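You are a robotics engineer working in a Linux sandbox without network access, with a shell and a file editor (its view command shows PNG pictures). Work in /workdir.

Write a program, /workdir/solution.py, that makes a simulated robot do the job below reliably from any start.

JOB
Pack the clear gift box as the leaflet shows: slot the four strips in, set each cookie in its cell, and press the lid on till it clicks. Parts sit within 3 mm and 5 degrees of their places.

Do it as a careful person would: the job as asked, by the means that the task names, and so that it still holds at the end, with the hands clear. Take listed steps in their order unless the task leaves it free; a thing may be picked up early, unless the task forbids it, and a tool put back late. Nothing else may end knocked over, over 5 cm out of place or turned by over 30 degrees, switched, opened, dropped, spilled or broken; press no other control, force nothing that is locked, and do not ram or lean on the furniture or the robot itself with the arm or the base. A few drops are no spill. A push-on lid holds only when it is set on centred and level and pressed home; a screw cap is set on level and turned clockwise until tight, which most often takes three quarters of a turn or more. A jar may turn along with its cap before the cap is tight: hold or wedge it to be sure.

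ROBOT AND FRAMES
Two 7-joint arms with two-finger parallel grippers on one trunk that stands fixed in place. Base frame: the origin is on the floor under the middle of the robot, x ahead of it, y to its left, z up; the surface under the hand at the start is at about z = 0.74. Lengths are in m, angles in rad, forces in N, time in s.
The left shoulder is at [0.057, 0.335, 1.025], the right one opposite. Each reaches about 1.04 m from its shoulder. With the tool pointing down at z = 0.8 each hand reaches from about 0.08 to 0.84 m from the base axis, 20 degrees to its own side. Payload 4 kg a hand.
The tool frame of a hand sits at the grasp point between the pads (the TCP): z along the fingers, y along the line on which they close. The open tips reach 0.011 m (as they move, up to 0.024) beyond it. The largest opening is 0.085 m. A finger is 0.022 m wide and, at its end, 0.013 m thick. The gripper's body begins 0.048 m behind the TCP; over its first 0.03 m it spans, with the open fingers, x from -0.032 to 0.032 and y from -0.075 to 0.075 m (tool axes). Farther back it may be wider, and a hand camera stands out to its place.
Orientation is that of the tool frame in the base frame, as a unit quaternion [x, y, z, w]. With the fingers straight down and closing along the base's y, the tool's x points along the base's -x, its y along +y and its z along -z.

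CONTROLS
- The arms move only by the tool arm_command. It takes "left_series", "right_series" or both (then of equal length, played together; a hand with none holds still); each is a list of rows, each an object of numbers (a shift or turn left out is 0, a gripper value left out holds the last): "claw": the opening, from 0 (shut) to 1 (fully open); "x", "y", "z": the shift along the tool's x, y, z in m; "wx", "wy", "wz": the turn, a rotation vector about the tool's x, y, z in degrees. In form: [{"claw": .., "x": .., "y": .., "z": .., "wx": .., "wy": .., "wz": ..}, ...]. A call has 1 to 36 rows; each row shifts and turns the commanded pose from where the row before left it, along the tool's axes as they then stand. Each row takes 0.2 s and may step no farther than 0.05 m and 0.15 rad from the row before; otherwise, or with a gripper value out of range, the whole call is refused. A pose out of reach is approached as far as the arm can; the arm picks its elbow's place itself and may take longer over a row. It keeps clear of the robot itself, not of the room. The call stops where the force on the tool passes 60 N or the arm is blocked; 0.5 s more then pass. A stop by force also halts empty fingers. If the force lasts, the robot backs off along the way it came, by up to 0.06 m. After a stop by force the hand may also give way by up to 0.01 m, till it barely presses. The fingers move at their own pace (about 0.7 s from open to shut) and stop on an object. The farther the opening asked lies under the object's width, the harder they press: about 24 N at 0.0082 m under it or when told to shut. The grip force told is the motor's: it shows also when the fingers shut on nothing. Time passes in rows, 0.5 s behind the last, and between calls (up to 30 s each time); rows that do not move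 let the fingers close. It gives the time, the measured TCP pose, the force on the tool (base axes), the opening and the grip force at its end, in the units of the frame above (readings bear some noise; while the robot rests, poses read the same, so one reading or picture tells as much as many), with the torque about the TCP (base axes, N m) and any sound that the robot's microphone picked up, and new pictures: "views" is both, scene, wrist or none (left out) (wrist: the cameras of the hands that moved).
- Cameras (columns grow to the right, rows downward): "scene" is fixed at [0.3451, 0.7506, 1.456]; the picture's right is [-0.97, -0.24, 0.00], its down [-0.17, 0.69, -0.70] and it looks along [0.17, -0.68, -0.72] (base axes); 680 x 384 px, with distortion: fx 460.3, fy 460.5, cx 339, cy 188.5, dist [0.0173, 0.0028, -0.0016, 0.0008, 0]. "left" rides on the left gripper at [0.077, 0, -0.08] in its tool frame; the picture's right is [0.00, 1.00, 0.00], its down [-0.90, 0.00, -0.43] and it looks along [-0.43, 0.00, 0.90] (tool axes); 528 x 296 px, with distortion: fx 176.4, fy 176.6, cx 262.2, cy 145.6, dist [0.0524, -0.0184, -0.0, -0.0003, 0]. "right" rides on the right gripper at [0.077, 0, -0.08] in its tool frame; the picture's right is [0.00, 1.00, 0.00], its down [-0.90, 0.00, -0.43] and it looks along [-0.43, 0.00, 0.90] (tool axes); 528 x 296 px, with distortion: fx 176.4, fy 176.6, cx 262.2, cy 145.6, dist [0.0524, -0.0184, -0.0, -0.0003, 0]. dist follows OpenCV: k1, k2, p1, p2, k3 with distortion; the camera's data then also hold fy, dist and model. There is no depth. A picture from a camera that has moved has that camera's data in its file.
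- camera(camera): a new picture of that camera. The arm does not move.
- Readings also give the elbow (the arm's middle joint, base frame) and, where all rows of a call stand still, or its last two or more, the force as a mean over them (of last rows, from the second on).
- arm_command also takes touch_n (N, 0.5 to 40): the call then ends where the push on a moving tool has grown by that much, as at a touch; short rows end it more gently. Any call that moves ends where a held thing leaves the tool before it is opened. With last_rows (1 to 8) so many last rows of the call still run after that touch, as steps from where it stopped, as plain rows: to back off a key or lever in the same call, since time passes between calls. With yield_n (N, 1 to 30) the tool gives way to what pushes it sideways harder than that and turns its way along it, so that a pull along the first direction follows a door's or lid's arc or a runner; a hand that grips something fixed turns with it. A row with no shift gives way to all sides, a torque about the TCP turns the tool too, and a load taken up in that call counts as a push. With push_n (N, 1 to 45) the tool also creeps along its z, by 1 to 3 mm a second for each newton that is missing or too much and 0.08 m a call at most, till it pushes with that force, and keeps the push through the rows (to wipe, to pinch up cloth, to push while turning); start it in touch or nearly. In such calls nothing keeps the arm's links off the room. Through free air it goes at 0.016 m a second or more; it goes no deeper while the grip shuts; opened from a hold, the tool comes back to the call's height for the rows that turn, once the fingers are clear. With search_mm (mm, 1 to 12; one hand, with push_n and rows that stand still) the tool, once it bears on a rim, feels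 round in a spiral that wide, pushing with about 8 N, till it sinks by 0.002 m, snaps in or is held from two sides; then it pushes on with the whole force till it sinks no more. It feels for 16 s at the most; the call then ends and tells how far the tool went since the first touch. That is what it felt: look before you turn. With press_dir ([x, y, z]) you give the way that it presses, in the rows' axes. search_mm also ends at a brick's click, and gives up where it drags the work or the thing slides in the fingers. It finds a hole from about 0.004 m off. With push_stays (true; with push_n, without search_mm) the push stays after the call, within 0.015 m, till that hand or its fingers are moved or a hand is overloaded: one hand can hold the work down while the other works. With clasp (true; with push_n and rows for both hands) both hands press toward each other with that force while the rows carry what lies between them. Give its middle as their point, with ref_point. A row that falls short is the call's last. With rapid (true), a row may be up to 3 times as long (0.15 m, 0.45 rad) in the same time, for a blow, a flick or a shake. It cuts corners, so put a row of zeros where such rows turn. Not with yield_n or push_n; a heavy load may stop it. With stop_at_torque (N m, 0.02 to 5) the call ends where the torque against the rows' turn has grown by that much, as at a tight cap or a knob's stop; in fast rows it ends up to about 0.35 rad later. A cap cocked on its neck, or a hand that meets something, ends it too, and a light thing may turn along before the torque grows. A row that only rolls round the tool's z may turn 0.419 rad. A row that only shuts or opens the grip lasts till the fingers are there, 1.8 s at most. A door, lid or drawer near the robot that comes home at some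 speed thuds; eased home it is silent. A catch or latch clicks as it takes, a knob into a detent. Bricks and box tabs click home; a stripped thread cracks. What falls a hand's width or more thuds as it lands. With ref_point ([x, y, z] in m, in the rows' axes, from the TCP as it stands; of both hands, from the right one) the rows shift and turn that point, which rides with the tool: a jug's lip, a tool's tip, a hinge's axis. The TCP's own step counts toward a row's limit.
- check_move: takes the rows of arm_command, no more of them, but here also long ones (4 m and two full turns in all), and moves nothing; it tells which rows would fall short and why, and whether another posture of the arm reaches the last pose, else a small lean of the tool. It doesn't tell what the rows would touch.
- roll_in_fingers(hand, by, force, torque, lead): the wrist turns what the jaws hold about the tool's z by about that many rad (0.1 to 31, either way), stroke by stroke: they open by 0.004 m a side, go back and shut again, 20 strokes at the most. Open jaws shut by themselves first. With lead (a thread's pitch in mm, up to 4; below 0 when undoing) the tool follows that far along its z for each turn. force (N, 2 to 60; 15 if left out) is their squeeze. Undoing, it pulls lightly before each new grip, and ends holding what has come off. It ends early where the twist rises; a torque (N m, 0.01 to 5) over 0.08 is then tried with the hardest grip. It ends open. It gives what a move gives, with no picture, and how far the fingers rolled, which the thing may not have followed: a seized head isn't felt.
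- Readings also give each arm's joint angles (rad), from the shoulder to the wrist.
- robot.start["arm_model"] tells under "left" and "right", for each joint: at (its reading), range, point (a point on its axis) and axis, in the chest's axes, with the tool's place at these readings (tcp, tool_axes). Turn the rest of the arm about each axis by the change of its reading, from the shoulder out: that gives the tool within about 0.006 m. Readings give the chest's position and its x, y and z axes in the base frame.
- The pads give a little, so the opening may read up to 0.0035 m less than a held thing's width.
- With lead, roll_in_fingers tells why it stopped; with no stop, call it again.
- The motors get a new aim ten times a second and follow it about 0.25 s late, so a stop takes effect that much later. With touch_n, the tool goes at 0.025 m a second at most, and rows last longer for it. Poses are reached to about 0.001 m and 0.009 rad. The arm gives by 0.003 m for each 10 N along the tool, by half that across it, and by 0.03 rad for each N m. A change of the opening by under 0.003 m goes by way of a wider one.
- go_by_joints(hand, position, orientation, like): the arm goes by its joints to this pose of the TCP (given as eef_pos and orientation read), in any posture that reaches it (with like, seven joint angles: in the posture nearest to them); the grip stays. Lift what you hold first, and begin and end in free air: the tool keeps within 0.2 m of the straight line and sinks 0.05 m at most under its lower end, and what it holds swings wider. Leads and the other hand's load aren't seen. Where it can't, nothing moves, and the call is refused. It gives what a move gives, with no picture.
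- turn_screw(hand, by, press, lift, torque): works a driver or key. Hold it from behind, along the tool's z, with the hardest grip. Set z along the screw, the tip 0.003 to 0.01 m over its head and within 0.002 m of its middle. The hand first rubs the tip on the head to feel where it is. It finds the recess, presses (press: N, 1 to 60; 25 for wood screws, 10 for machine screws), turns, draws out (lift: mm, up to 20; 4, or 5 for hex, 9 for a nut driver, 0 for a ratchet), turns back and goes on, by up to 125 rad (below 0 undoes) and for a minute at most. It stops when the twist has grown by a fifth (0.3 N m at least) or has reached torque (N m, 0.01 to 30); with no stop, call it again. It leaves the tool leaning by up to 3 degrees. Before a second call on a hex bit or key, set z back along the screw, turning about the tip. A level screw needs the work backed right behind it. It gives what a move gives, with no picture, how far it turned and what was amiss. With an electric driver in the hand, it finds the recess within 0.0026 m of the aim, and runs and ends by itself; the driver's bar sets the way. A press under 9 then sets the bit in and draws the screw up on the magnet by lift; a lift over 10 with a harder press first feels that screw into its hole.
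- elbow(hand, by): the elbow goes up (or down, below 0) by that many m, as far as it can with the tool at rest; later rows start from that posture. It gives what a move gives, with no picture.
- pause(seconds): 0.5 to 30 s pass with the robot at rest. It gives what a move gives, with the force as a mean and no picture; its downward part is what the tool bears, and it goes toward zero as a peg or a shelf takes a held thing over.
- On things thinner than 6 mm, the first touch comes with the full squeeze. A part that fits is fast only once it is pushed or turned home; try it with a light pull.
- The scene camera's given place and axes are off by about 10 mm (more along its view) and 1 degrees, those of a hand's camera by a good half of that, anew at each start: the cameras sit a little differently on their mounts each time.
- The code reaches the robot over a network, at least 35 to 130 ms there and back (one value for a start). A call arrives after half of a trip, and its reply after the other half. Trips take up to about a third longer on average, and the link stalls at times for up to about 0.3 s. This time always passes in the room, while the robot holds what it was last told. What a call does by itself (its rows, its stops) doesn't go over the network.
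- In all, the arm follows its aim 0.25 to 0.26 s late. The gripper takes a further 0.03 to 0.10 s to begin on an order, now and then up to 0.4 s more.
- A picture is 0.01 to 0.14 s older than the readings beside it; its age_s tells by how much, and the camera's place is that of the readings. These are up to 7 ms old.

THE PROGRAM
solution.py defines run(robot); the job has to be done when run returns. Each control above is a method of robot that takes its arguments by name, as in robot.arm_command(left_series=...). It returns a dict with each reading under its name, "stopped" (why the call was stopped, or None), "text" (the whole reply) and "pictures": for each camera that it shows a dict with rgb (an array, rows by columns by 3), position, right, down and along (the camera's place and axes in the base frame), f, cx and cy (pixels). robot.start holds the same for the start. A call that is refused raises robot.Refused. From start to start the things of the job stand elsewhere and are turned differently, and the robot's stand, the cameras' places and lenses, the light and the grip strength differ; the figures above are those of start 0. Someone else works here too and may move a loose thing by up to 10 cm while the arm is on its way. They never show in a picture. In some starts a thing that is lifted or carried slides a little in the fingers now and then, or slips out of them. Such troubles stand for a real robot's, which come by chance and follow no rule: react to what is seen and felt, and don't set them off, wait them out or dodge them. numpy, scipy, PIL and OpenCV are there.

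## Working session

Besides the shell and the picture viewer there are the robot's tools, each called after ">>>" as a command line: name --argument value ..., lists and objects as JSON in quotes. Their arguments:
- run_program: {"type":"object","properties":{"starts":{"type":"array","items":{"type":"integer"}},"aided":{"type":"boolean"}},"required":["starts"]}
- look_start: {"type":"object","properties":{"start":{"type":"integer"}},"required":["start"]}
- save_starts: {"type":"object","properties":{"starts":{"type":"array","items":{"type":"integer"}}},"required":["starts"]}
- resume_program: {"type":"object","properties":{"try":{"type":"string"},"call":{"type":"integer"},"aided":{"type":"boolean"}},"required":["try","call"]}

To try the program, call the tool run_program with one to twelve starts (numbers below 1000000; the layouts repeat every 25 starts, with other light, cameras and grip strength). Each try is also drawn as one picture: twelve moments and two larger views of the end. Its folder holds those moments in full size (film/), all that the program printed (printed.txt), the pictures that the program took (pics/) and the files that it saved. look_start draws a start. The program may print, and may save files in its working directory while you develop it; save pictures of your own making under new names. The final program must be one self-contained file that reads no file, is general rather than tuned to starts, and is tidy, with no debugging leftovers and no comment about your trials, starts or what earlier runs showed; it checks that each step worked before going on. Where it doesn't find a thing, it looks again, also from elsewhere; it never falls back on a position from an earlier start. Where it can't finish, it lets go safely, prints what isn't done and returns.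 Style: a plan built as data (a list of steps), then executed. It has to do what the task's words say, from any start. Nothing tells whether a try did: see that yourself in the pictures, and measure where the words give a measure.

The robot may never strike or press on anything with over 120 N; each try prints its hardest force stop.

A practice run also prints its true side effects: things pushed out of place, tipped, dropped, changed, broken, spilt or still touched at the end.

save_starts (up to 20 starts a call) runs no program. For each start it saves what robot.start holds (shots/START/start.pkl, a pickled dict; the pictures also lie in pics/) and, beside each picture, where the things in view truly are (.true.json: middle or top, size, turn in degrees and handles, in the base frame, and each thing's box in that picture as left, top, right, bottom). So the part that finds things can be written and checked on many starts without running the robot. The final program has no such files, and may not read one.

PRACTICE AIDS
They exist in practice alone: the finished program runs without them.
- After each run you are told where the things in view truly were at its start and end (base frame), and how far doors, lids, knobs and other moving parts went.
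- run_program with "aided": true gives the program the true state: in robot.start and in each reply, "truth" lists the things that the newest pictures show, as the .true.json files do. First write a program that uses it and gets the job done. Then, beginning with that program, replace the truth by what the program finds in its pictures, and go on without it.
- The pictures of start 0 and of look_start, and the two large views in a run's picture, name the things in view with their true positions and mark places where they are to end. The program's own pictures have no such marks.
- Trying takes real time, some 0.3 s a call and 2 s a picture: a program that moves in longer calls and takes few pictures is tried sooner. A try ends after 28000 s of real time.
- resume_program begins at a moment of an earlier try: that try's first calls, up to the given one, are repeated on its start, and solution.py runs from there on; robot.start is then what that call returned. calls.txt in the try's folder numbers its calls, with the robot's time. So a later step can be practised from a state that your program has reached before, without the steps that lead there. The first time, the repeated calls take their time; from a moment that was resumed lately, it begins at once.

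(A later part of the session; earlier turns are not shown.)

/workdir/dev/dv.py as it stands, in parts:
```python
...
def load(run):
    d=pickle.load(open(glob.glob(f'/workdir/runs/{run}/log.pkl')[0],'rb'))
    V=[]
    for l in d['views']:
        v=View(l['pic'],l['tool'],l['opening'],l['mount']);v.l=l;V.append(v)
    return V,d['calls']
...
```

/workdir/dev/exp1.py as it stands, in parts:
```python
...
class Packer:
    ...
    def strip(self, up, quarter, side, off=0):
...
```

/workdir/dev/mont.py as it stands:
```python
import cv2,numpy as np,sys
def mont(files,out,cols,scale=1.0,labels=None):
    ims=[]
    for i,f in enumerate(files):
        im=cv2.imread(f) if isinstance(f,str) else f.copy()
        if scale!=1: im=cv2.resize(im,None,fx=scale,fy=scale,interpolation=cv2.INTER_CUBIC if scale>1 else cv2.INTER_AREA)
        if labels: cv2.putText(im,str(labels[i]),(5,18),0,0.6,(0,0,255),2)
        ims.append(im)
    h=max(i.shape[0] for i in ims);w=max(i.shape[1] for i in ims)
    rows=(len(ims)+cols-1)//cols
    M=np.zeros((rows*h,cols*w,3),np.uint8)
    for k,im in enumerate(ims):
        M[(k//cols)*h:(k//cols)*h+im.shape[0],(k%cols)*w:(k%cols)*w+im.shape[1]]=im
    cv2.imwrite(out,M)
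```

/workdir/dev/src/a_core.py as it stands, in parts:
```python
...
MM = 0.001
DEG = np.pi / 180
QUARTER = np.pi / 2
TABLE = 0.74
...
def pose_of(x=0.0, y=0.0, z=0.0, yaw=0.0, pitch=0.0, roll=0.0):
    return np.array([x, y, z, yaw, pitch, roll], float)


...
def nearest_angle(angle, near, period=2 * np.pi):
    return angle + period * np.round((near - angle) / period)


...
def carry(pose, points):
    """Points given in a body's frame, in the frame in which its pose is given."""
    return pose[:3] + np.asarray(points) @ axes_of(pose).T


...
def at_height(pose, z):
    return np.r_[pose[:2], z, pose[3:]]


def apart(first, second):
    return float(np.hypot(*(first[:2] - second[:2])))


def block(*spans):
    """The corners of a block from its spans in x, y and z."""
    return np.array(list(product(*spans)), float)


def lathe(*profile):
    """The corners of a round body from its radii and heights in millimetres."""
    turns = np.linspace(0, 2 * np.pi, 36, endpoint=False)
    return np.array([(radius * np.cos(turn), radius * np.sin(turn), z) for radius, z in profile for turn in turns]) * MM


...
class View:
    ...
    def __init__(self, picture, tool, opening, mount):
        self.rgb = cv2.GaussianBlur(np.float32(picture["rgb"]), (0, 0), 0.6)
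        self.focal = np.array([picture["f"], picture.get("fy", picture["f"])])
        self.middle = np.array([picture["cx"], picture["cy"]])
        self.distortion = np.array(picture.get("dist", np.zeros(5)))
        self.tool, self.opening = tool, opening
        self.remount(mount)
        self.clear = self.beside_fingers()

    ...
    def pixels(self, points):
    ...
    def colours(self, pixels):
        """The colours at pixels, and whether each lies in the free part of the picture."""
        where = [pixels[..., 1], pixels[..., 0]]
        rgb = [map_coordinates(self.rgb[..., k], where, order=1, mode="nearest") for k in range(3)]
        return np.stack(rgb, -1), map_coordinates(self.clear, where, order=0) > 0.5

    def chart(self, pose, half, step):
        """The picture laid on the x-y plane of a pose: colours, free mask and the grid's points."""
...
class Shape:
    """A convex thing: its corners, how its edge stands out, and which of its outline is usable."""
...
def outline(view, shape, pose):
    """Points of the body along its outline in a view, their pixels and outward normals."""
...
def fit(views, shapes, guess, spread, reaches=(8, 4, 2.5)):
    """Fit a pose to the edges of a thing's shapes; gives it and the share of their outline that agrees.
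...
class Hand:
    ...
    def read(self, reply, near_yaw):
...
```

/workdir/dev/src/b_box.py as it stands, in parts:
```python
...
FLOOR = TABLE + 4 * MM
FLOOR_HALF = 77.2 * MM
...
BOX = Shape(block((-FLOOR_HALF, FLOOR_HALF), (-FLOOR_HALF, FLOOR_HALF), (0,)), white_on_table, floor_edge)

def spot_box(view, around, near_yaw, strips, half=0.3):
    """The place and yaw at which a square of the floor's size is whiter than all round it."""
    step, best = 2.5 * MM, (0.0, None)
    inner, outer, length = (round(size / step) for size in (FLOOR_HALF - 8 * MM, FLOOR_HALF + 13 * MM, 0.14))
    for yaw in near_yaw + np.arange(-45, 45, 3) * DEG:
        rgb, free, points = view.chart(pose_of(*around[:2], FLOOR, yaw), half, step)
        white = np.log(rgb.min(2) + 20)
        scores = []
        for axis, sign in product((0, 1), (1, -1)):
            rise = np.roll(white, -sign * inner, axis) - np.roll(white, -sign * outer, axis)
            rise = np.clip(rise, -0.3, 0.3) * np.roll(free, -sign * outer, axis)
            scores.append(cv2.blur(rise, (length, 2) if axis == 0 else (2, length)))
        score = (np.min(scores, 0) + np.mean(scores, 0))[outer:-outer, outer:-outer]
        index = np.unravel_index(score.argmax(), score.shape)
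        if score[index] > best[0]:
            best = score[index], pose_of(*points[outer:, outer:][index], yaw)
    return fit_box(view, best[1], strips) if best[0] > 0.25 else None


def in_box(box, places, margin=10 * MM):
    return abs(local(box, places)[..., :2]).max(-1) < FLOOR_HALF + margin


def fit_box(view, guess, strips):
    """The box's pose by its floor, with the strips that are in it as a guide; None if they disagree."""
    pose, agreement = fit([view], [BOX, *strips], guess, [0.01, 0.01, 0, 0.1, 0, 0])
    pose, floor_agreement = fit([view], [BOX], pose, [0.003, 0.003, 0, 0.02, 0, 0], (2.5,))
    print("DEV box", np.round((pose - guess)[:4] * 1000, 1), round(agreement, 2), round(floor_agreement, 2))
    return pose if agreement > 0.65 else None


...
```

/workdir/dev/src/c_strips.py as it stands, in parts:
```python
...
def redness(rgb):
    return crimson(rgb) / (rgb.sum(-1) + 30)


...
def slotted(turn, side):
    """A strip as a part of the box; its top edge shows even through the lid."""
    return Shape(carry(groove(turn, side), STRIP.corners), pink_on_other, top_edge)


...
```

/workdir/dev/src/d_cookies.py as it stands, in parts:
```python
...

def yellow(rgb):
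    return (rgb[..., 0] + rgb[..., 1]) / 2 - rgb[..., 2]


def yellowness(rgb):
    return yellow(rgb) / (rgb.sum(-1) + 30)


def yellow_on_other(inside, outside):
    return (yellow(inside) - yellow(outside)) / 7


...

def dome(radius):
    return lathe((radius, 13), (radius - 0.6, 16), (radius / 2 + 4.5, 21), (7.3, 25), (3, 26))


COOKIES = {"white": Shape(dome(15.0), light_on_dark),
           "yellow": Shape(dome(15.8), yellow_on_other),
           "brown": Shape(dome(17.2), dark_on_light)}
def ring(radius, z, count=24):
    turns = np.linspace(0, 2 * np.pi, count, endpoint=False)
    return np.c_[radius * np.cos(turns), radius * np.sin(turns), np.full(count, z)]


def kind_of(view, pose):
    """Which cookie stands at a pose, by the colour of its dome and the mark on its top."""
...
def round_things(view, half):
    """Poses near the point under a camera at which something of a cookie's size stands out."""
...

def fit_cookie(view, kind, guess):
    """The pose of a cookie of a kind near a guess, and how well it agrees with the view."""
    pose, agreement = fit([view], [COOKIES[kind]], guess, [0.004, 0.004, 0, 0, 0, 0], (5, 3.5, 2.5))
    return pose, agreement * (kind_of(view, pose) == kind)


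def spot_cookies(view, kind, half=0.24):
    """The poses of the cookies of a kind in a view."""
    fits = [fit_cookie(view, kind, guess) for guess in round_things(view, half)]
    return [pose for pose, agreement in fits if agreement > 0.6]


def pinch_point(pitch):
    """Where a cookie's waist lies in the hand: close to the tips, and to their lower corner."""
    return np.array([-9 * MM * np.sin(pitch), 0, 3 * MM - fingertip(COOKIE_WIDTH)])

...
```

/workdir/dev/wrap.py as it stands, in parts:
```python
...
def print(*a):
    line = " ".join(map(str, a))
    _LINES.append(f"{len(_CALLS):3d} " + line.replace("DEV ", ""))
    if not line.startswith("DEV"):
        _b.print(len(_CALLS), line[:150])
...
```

```bash
cd /workdir/dev; python3 - <<'EOF'
p='src/b_box.py'; s=open(p).read()
a=s.index('    return fit_box(view, best[1], strips) if'); b=s.index('def in_box')
s=s[:a]+'''    if best[1] is None:
        return None
    pose, agreement = fit([view], [BOX, *strips], best[1], [0.01, 0.01, 0.01, 0.1, 0, 0])
    print("DEV spot", round(best[0], 2), round(agreement, 2))
    return at_height(pose, FLOOR) if agreement > 0.7 else None


'''+s[b:]
open(p,'w').write(s)
EOF
cat > s6.py <<'EOF'
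from dv import *
import os,dv
dv.print=lambda *a: LAST.append(a[1:])
RUNS=[r for r in sorted(os.listdir('/workdir/runs')) if r[:3] in('022',)]
GRID=[slotted(t,s) for t in (QUARTER,0) for s in (1,-1)]
import builtins
for run in RUNS:
    V,C=load(run);out=[]
    for v in V:
        B=[t for t in v.l['truth'] or [] if 'gift box' in t['name']]
        if not B or v.l['n']<115: continue
        tb=pose_of(*B[0]['centre'][:2],FLOOR,nearest_angle(B[0]['yaw']*DEG,0,QUARTER))
        if (v.eye[2]>TABLE+0.28 or ('see_box' in v.l['where'] and v.l['n']%7==0)) and v.colours(v.pixels(carry(tb,BOX.corners)))[1].all() and len(out)<6:
            LAST=[];r=spot_box(v,v.eye,tb[3]+0.1,GRID)
            out.append(f"[{v.l['n']} {LAST[0] if LAST else ''} {'None' if r is None else round(apart(r,tb)*1000)}]")
    builtins.print(run[-2:],*out)
EOF
python3 s6.py | sed 's/np.float64//g;s/np.float32//g;s/[()]//g'
```

```text
25 [196 0.31, 0.32 None] [301 0.18, 0.11 None]
26 [280 0.23, 0.08 None]
27 [210 0.17, 0.05 None]
29 [119 0.33, 0.65 None] [217 0.22, 0.11 None]
32 [182 0.29, 0.14 None]
33
34
35
36 [291 0.17, 0.11 None] [295 0.19, 0.0 None]
37 [126 0.33, 0.65 None] [196 0.19, 0.06 None] [300 0.22, 0.22 None]
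```

```bash
cd /workdir/dev; python3 - <<'EOF'
p='src/b_box.py'; s=open(p).read()
a=s.index('def spot_box'); b=s.index('def in_box')
s=s[:a]+'''def along_line(chart, offset, step):
    """At each point of a chart, its mean along a line that passes at an offset in x or in y."""
    length, axis = round(0.14 / step), abs(offset[:2]).argmax()
    return cv2.blur(np.roll(chart, -round(offset[axis] / step), axis), (length, 2) if axis == 0 else (2, length))


def spot_box(view, around, near_yaw, strips, half=0.3):
    """The pose at which a square of the floor's size is whiter than all round it, and red at its strips."""
    step, best = 2.5 * MM, (0.0, None)
    margin = round((FLOOR_HALF + 13 * MM) / step)
    for yaw in near_yaw + np.arange(-45, 45, 3) * DEG:
        rgb, free, points = view.chart(pose_of(*around[:2], FLOOR, yaw), half, step)
        white, sides = np.log(rgb.min(2) + 20), []
        for axis, sign in product((0, 1), (1, -1)):
            rise = np.clip(np.roll(white, sign * 8, axis) - white, -0.3, 0.3) * free
            sides.append(along_line(rise, sign * margin * step * np.eye(2)[axis], step))
        score = np.min(sides, 0) + np.mean(sides, 0)
        if strips:
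            rgb, free, _ = view.chart(pose_of(*around[:2], FLOOR + 18 * MM, yaw), half, step)
            red = np.clip(redness(rgb), 0, 0.25) * free
            score += len(strips) * np.min([along_line(red, strip.corners.mean(0), step) for strip in strips], 0)
        score = score[margin:-margin, margin:-margin]
        index = np.unravel_index(score.argmax(), score.shape)
        if score[index] > best[0]:
            best = score[index], pose_of(*points[margin:, margin:][index], yaw)
    if best[1] is None:
        return None
    pose, agreement = fit([view], [BOX, *strips], best[1], [0.01, 0.01, 0.01, 0.1, 0, 0])
    print("DEV spot", round(best[0], 2), round(agreement, 2))
    return at_height(pose, FLOOR) if agreement > 0.6 else None


'''+s[b:]
open(p,'w').write(s)
EOF
cat > s6.py <<'EOF'
from dv import *
import os,dv,builtins,re
dv.print=lambda *a: LAST.append(a[1:])
RUNS=[r for r in sorted(os.listdir('/workdir/runs')) if r[:3] in('022',)]
GRID=[slotted(t,s) for t in (QUARTER,0) for s in (1,-1)]
for run in RUNS:
    V,C=load(run);out=[];cnt={}
    done=[int(l.split()[0]) for l in open(f'/workdir/runs/{run}/dev.txt') if 'done slot' in l]
    for v in V:
        B=[t for t in v.l['truth'] or [] if 'gift box' in t['name']]
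        if not B or v.l['n']<60: continue
        tb=pose_of(*B[0]['centre'][:2],FLOOR,nearest_angle(B[0]['yaw']*DEG,0,QUARTER))
        k=sum(n<v.l['n'] for n in done)
        if (v.eye[2]>TABLE+0.28 or ('see_box' in v.l['where'] and (k<4 or v.l['n']%5==0))) and v.colours(v.pixels(carry(tb,BOX.corners)))[1].sum()>2 and cnt.get(k,0)<(5 if k==4 else 1):
            cnt[k]=cnt.get(k,0)+1
            LAST=[];r=spot_box(v,v.eye,tb[3]+0.1,GRID[:k])
            out.append(f"[{k}{'h' if v.eye[2]>TABLE+0.28 else ''} {LAST[0] if LAST else ''} {'None' if r is None else round(apart(r,tb)*1000)}]")
    builtins.print(run[-2:],*out)
EOF
python3 s6.py | sed 's/np.float64//g;s/np.float32//g;s/[(),]//g'
```

```text
25 [1 0.52 0.97 0] [2 0.56 0.97 0] [3 0.65 0.99 0] [4 0.53 0.99 0] [4h 0.78 0.95 3] [4 0.41 0.98 0] [4 0.17 0.06 None]
26 [1 0.59 0.99 1] [2 0.55 0.98 0] [3 0.68 0.97 0] [4 0.62 0.98 0] [4 0.23 0.08 None]
27 [1 0.52 0.97 1] [2 0.56 0.98 0] [3 0.71 0.98 0] [4 0.41 0.98 1] [4 0.28 0.13 None]
29 [0h 0.57 1.0 1] [1 0.53 0.95 0] [2 0.55 0.98 1] [3 0.68 0.98 1] [4h 0.46 0.98 1] [4h 0.24 0.05 None] [4 0.57 0.98 0] [4 0.22 0.96 0]
32 [1 0.52 0.98 0] [2 0.55 0.98 1] [3 0.67 0.97 0] [4 0.68 0.99 1] [4 0.32 0.97 1] [4 0.23 0.18 None] [4 0.23 0.17 None]
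33 [1 0.43 0.98 0] [2 0.35 0.96 0] [3 0.48 0.97 1]
34 [1 0.56 0.97 0] [2 0.6 0.99 1] [3 0.72 0.99 0]
35 [0 0.41 0.99 0] [1 0.5 0.98 1] [2 0.53 0.97 1] [3 0.6 0.97 1] [4 0.65 1.0 1] [4 0.31 0.97 1] [4 0.27 0.16 None]
36 [0 0.42 0.99 1] [1 0.48 0.98 0] [2 0.44 0.98 1] [3 0.62 0.98 1] [4 0.48 0.98 1] [4 0.37 0.98 0] [4h 0.31 0.81 2] [4h 0.17 0.11 None] [4h 0.19 0.0 None]
37 [0h 0.58 1.0 5] [1 0.47 0.97 1] [2 0.48 0.97 0] [3 0.6 0.98 0] [4 0.74 1.0 0] [4 0.34 0.98 0] [4h 0.31 0.23 None]
```

```bash
cd /workdir/dev; sed -i 's/        score = np.min(sides, 0) + np.mean(sides, 0)/        score = np.maximum(np.min(sides, 0) + np.mean(sides, 0), 0)/' src/b_box.py; python3 s6.py | sed 's/np.float64//g;s/np.float32//g;s/[(),]//g' | sed -E 's/\[[0-3]h? [^]]*\] ?//g'
cat > w5.py <<'EOF'
from wd import *
def spot2(view,kind,half=0.24):
    out=[]
    for guess in round_things(view,half):
        p,a=fit_cookie(view,kind,guess)
        if kind=='white' and a<0.85:
            p,a=max([(p,a)]+[fit_cookie(view,kind,guess+pose_of(*s)) for s in ring(7*MM,0,5)],key=lambda x:x[1])
        out.append((p,a))
    return out
R=[r for r in sorted(os.listdir('/workdir/runs')) if r[:3] in('022','017')]
t0=time.time();n=0
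for run in R:
    V,C=load(run);res=[];fp=[];seen=set()
    for v in V:
        if not({'survey_cookies','find_cookie'}&set(v.l['where']) or (run[:3]=='017' and v.eye[2]>TABLE+0.28)): continue
        key=tuple((v.eye*50).round())
        if key in seen: continue
        seen.add(key)
        T=v.l['truth'] or []
        W=[np.array(t['centre']) for t in T if 'white sugar' in t['name']]; B=[np.array(t['centre']) for t in T if 'gift box' in t['name']]
        if B and W and apart(B[0],W[0])<0.09: continue
        half=0.24 if v.eye[2]>TABLE+0.25 else 0.15
        F=spot2(v,'white',half);n+=1
        if W and apart(v.eye,W[0])<half-0.03 and v.colours(v.pixels(carry(pose_of(*W[0]),ring(0.018,0))))[1].all():
            res.append(f"{'c' if half<0.2 else ''}{apart(v.eye,W[0])*100:.0f}:{max([a for p,a in F if apart(p,W[0])<0.008] or [-1]):.2f}")
        fp+=[f"{a:.2f}@{p[0]:.2f},{p[1]:.2f}" for p,a in F if a>0.5 and not(W and apart(p,W[0])<0.012) and not (B and apart(p,B[0])<0.11)]
    print(run[:3],run[9:],*res,'FP',*fp)
print((time.time()-t0)/n)
EOF
python3 w5.py
```

```text
25 [4 0.53 0.99 0] [4h 0.78 0.95 3] [4 0.41 0.98 0] [4 0.58 0.93 0]
26 [4 0.62 0.98 0] [4 0.54 0.97 1]
27 [4 0.45 0.98 1] [4 0.53 0.98 1]
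29 [4h 0.46 0.98 1] [4h 0.31 0.08 None] [4 0.57 0.98 0] [4 0.48 0.96 0]
32 [4 0.68 0.99 1] [4 0.48 0.97 1] [4 0.5 0.9 1] [4 0.47 0.92 1]
33 
34 
35 [4 0.65 1.0 1] [4 0.5 0.97 1] [4 0.51 0.98 1]
36 [4 0.48 0.98 1] [4 0.55 0.98 0] [4h 0.58 0.81 2] [4h 0.51 0.78 1] [4h 0.43 0.88 1]
37 [4 0.74 1.0 0] [4 0.53 0.98 0] [4h 0.43 0.83 5]
Still running in the background as job /tmp/bash_jobs.1000/8eae64a6565d (pid 4824).
```

```bash
cat /tmp/bash_jobs.1000/8eae64a6565d/stdout | tail -20; cat /tmp/bash_jobs.1000/8eae64a6565d/stderr | tail; top -bn1 | head -12
```

```text
25 [4 0.53 0.99 0] [4h 0.78 0.95 3] [4 0.41 0.98 0] [4 0.58 0.93 0]
26 [4 0.62 0.98 0] [4 0.54 0.97 1]
27 [4 0.45 0.98 1] [4 0.53 0.98 1]
29 [4h 0.46 0.98 1] [4h 0.31 0.08 None] [4 0.57 0.98 0] [4 0.48 0.96 0]
32 [4 0.68 0.99 1] [4 0.48 0.97 1] [4 0.5 0.9 1] [4 0.47 0.92 1]
33 
34 
35 [4 0.65 1.0 1] [4 0.5 0.97 1] [4 0.51 0.98 1]
36 [4 0.48 0.98 1] [4 0.55 0.98 0] [4h 0.58 0.81 2] [4h 0.51 0.78 1] [4h 0.43 0.88 1]
37 [4 0.74 1.0 0] [4 0.53 0.98 0] [4h 0.43 0.83 5]
top - 12:48:56 up  3:39,  0 users,  load average: 1.14, 1.05, 0.97
Tasks: 75 total, 2 running, 73 sleep, 0 d-sleep, 0 stopped, 0 zombie
%Cpu(s): 51.2 us,  4.7 sy,  0.0 ni, 44.2 id,  0.0 wa,  0.0 hi,  0.0 si,  0.0 st 
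MiB Mem :   3987.3 total,   2539.8 free,   1112.6 used,    563.2 buff/cache     
MiB Swap:      0.0 total,      0.0 free,      0.0 used.   2874.7 avail Mem 

  PID USER      PR  NI    VIRT    RES    SHR S  %CPU  %MEM     TIME+ COMMAND
 4833 agent     20   0 1287552 858200  54576 R  97.3  21.0  14:07.31 python3.13
  440 root      20   0   22292  16516   5480 S   4.9   0.4   3:03.18 python3.13
 4061 root      20   0       0      0      0 I   4.9   0.0   0:29.07 kdamond.0
 4949 agent     20   0    8484   5592   3336 R   4.9   0.1   0:00.01 top
    1 root      10 -10   68096  13116   9564 S   0.0   0.3   1:12.31 process_a+
```

```bash
kill -- -$(cat /tmp/bash_jobs.1000/8eae64a6565d/pid); cd /workdir/dev; python3 - <<'EOF'
p='src/d_cookies.py'; s=open(p).read()
a=s.index('def fit_cookie'); b=s.index('def spot_cookies')
s=s[:a]+'''def fit_cookie(view, kind, guess):
    """The pose of a cookie of a kind near a guess, and how well it agrees with the view."""
    shape = COOKIES[kind]
    _, pixels, normals = outline(view, shape, guess)
    shifts = block(np.arange(-10.5, 11, 1.5), np.arange(-10.5, 11, 1.5), (0,)) * MM
    pixels = pixels + (view.pixels(guess[:3] + shifts) - view.pixels(guess[:3]))[:, None]
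    contrast = shape.contrast(view.colours(pixels - normals)[0], view.colours(pixels + normals)[0])
    scores = np.clip(contrast, -1, 3).sum(1) / max(len(normals), 20)
    if scores.max() < 0.6:
        return guess, 0.0
    pose, agreement = fit([view], [shape], guess + pose_of(*shifts[scores.argmax()]), [0.004, 0.004, 0, 0, 0, 0], (3, 2.5))
    return pose, agreement * (kind_of(view, pose) == kind)


'''+s[b:]
s=s.replace('''def yellow_on_other(inside, outside):
    return (yellow(inside) - yellow(outside)) / 7
''','''def yellow_on_other(inside, outside):
    return (yellowness(inside) - yellowness(outside)) / 0.025
''')
s=s.replace('''def yellow(rgb):
    return (rgb[..., 0] + rgb[..., 1]) / 2 - rgb[..., 2]


def yellowness(rgb):
    return yellow(rgb) / (rgb.sum(-1) + 30)
''','''def yellowness(rgb):
    return ((rgb[..., 0] + rgb[..., 1]) / 2 - rgb[..., 2]) / (rgb.sum(-1) + 30)
''')
s=s.replace('''def dome(radius):
    return lathe((radius, 13), (radius - 0.6, 16), (radius / 2 + 4.5, 21), (7.3, 25), (3, 26))
''','''def dome(radius, widest=13):
    return lathe((radius, widest), (radius - 0.6, widest + 3), (radius / 2 + 4.5, 21), (7.3, 25), (3, 26))
''')
s=s.replace('Shape(dome(15.0)','Shape(dome(14.7)').replace('Shape(dome(15.8), y','Shape(dome(16.4, 15.5), y')
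open(p,'w').write(s)
EOF
cat > w5.py <<'EOF'
from wd import *
R=[r for r in sorted(os.listdir('/workdir/runs')) if r[:3] in sys.argv[1].split(',')]
t0=time.time();n=0
NAMES={'white':'white sugar','yellow':'yellow pine','brown':'brown cocoa'}
res={k:[] for k in NAMES};fp={k:[] for k in NAMES};err={k:[] for k in NAMES}
for run in R:
    V,C=load(run);seen=set()
    for v in V:
        if not({'survey_cookies','find_cookie'}&set(v.l['where']) or (run[:3]=='017' and v.eye[2]>TABLE+0.28)): continue
        key=tuple((v.eye*50).round())
        if key in seen or v.l['truth'] is None: continue
        seen.add(key)
        T=v.l['truth']; B=[np.array(t['centre']) for t in T if 'gift box' in t['name']]
        half=0.24 if v.eye[2]>TABLE+0.25 else 0.15
        G=[g for g in round_things(v,half) if not(B and apart(g,B[0])<0.1)];n+=1
        for kind,name in NAMES.items():
            if half<0.2 and kind!='white' and not any(name in t['name'] and apart(v.eye,np.array(t['centre']))<0.03 for t in T): continue
            W=[np.array(t['centre']) for t in T if name in t['name']]
            F=[fit_cookie(v,kind,g) for g in G]
            for w in W:
                if not(B and apart(B[0],w)<0.1) and apart(v.eye,w)<half-0.04 and v.colours(v.pixels(carry(pose_of(*w),ring(0.018,0))))[1].all():
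                    a,p=max([(a,p) for p,a in F if apart(p,w)<0.01] or [(-1,None)],key=lambda x:x[0])
                    res[kind].append((round(float(a),2),run[1:3]+'_'+run[9:],v.l['n'],round(apart(v.eye,w)*100)))
                    if a>0.6 and half<0.2 and apart(v.eye,w)<0.02: err[kind].append((p[:2]-w[:2])*1000)
            fp[kind]+=[(round(float(a),2),run[1:3]+'_'+run[9:],v.l['n'],*p[:2].round(2).tolist()) for p,a in F if a>0.45 and not any(apart(p,w)<0.015 for w in W)]
for k in NAMES:
    print(k,len(res[k]),'low',sorted(res[k])[:10]);print('   FP',sorted(fp[k])[::-1][:8]); print('   err',np.mean(err[k],0).round(2),np.std(err[k],0).round(2),np.abs(err[k]).max().round(1))
print((time.time()-t0)/n)
EOF
timeout 550 python3 w5.py 022,017 | sed "s/[',]//g"
```

```text
white 26 low [(-1.0 22_27 112 17) (0.0 17_11 7 19) (0.62 17_8 47 17) (0.74 17_2 47 14) (0.79 17_4 47 17) (0.8 17_8 45 17) (0.81 17_8 7 16) (0.83 22_29 153 0) (0.85 22_27 114 18) (0.85 22_36 126 13)]
   FP [(1.0 22_35 132 0.63 0.06) (1.0 22_33 118 0.52 -0.12) (1.0 22_32 126 0.66 -0.3) (0.97 22_33 114 0.52 -0.12) (0.97 22_26 126 0.5 -0.01) (0.96 22_33 112 0.52 -0.12) (0.96 22_25 128 0.37 -0.15) (0.93 22_32 130 0.66 -0.3)]
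   err [-0.22  0.14] [0.25 0.16] 0.6
yellow 105 low [(0.64 17_11 43 9) (0.66 17_4 47 17) (0.66 22_29 187 9) (0.74 17_7 7 13) (0.76 22_32 168 1) (0.77 22_29 145 17) (0.78 17_1 45 17) (0.79 17_7 49 20) (0.79 22_27 110 19) (0.8 22_36 144 7)]
   FP [(1.0 22_37 160 0.46 -0.15) (1.0 22_37 160 0.36 -0.08) (1.0 22_37 160 0.28 -0.08) (1.0 22_37 158 0.46 -0.15) (1.0 22_35 132 0.68 -0.03) (1.0 22_35 128 0.47 -0.07) (1.0 22_35 128 0.37 -0.05) (1.0 22_35 126 0.43 -0.18)]
   err [0.01 0.06] [0.37 0.34] 0.9
brown 99 low [(0.0 17_12 7 8) (0.69 17_4 7 15) (0.76 17_2 7 14) (0.76 17_4 49 19) (0.76 17_7 49 20) (0.77 17_9 43 19) (0.78 17_8 49 18) (0.79 22_27 110 14) (0.79 22_36 295 18) (0.8 22_36 126 18)]
   FP [(1.0 22_37 162 0.53 -0.19) (1.0 22_37 160 0.33 -0.02) (1.0 22_35 132 0.55 -0.06) (1.0 22_35 130 0.68 -0.19) (1.0 22_34 120 0.51 -0.07) (1.0 22_34 114 0.46 -0.19) (1.0 22_33 110 0.32 -0.28) (1.0 22_32 128 0.76 -0.02)]
   err [-0.    0.22] [0.36 0.37] 0.9
1.730227550811316
```

```bash
cd /workdir/dev; python3 - <<'EOF'
s=open('w5.py').read()
s=s.replace("V,C=load(run);seen=set()","V,C=load(run);seen=set();ALL={(t['name'],tuple(t['centre'])) for n_,k_,r in C for t in r.get('truth') or []}|{(t['name'],tuple(t['centre'])) for fn in glob.glob(f'/workdir/shots/{run[9:]}/**/*.true.json',recursive=True) for t in (lambda d:d if isinstance(d,list) else d.get('things',d))(json.load(open(fn)))}")
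s=s.replace("not any(apart(p,w)<0.015 for w in W)]","not any(apart(p,np.array(c))<0.015 for nm,c in ALL if name in nm)]")
s=s.replace("from wd import *","from wd import *\nimport json")
open('w5.py','w').write(s)
EOF
timeout 570 python3 w5.py 022,017 | sed "s/[',]//g" | grep FP
```

```text
   FP [(0.67 22_34 127 0.57 0.39) (0.66 22_34 129 0.57 0.39) (0.65 17_7 43 0.56 0.24) (0.61 22_26 126 0.74 -0.07) (0.59 22_26 122 0.37 -0.07) (0.57 22_34 127 0.57 0.2) (0.57 22_34 123 0.52 0.2) (0.57 22_32 216 0.43 -0.2)]
   FP [(0.48 22_37 158 0.35 -0.35) (0.48 17_8 47 0.36 -0.38)]
   FP []
```

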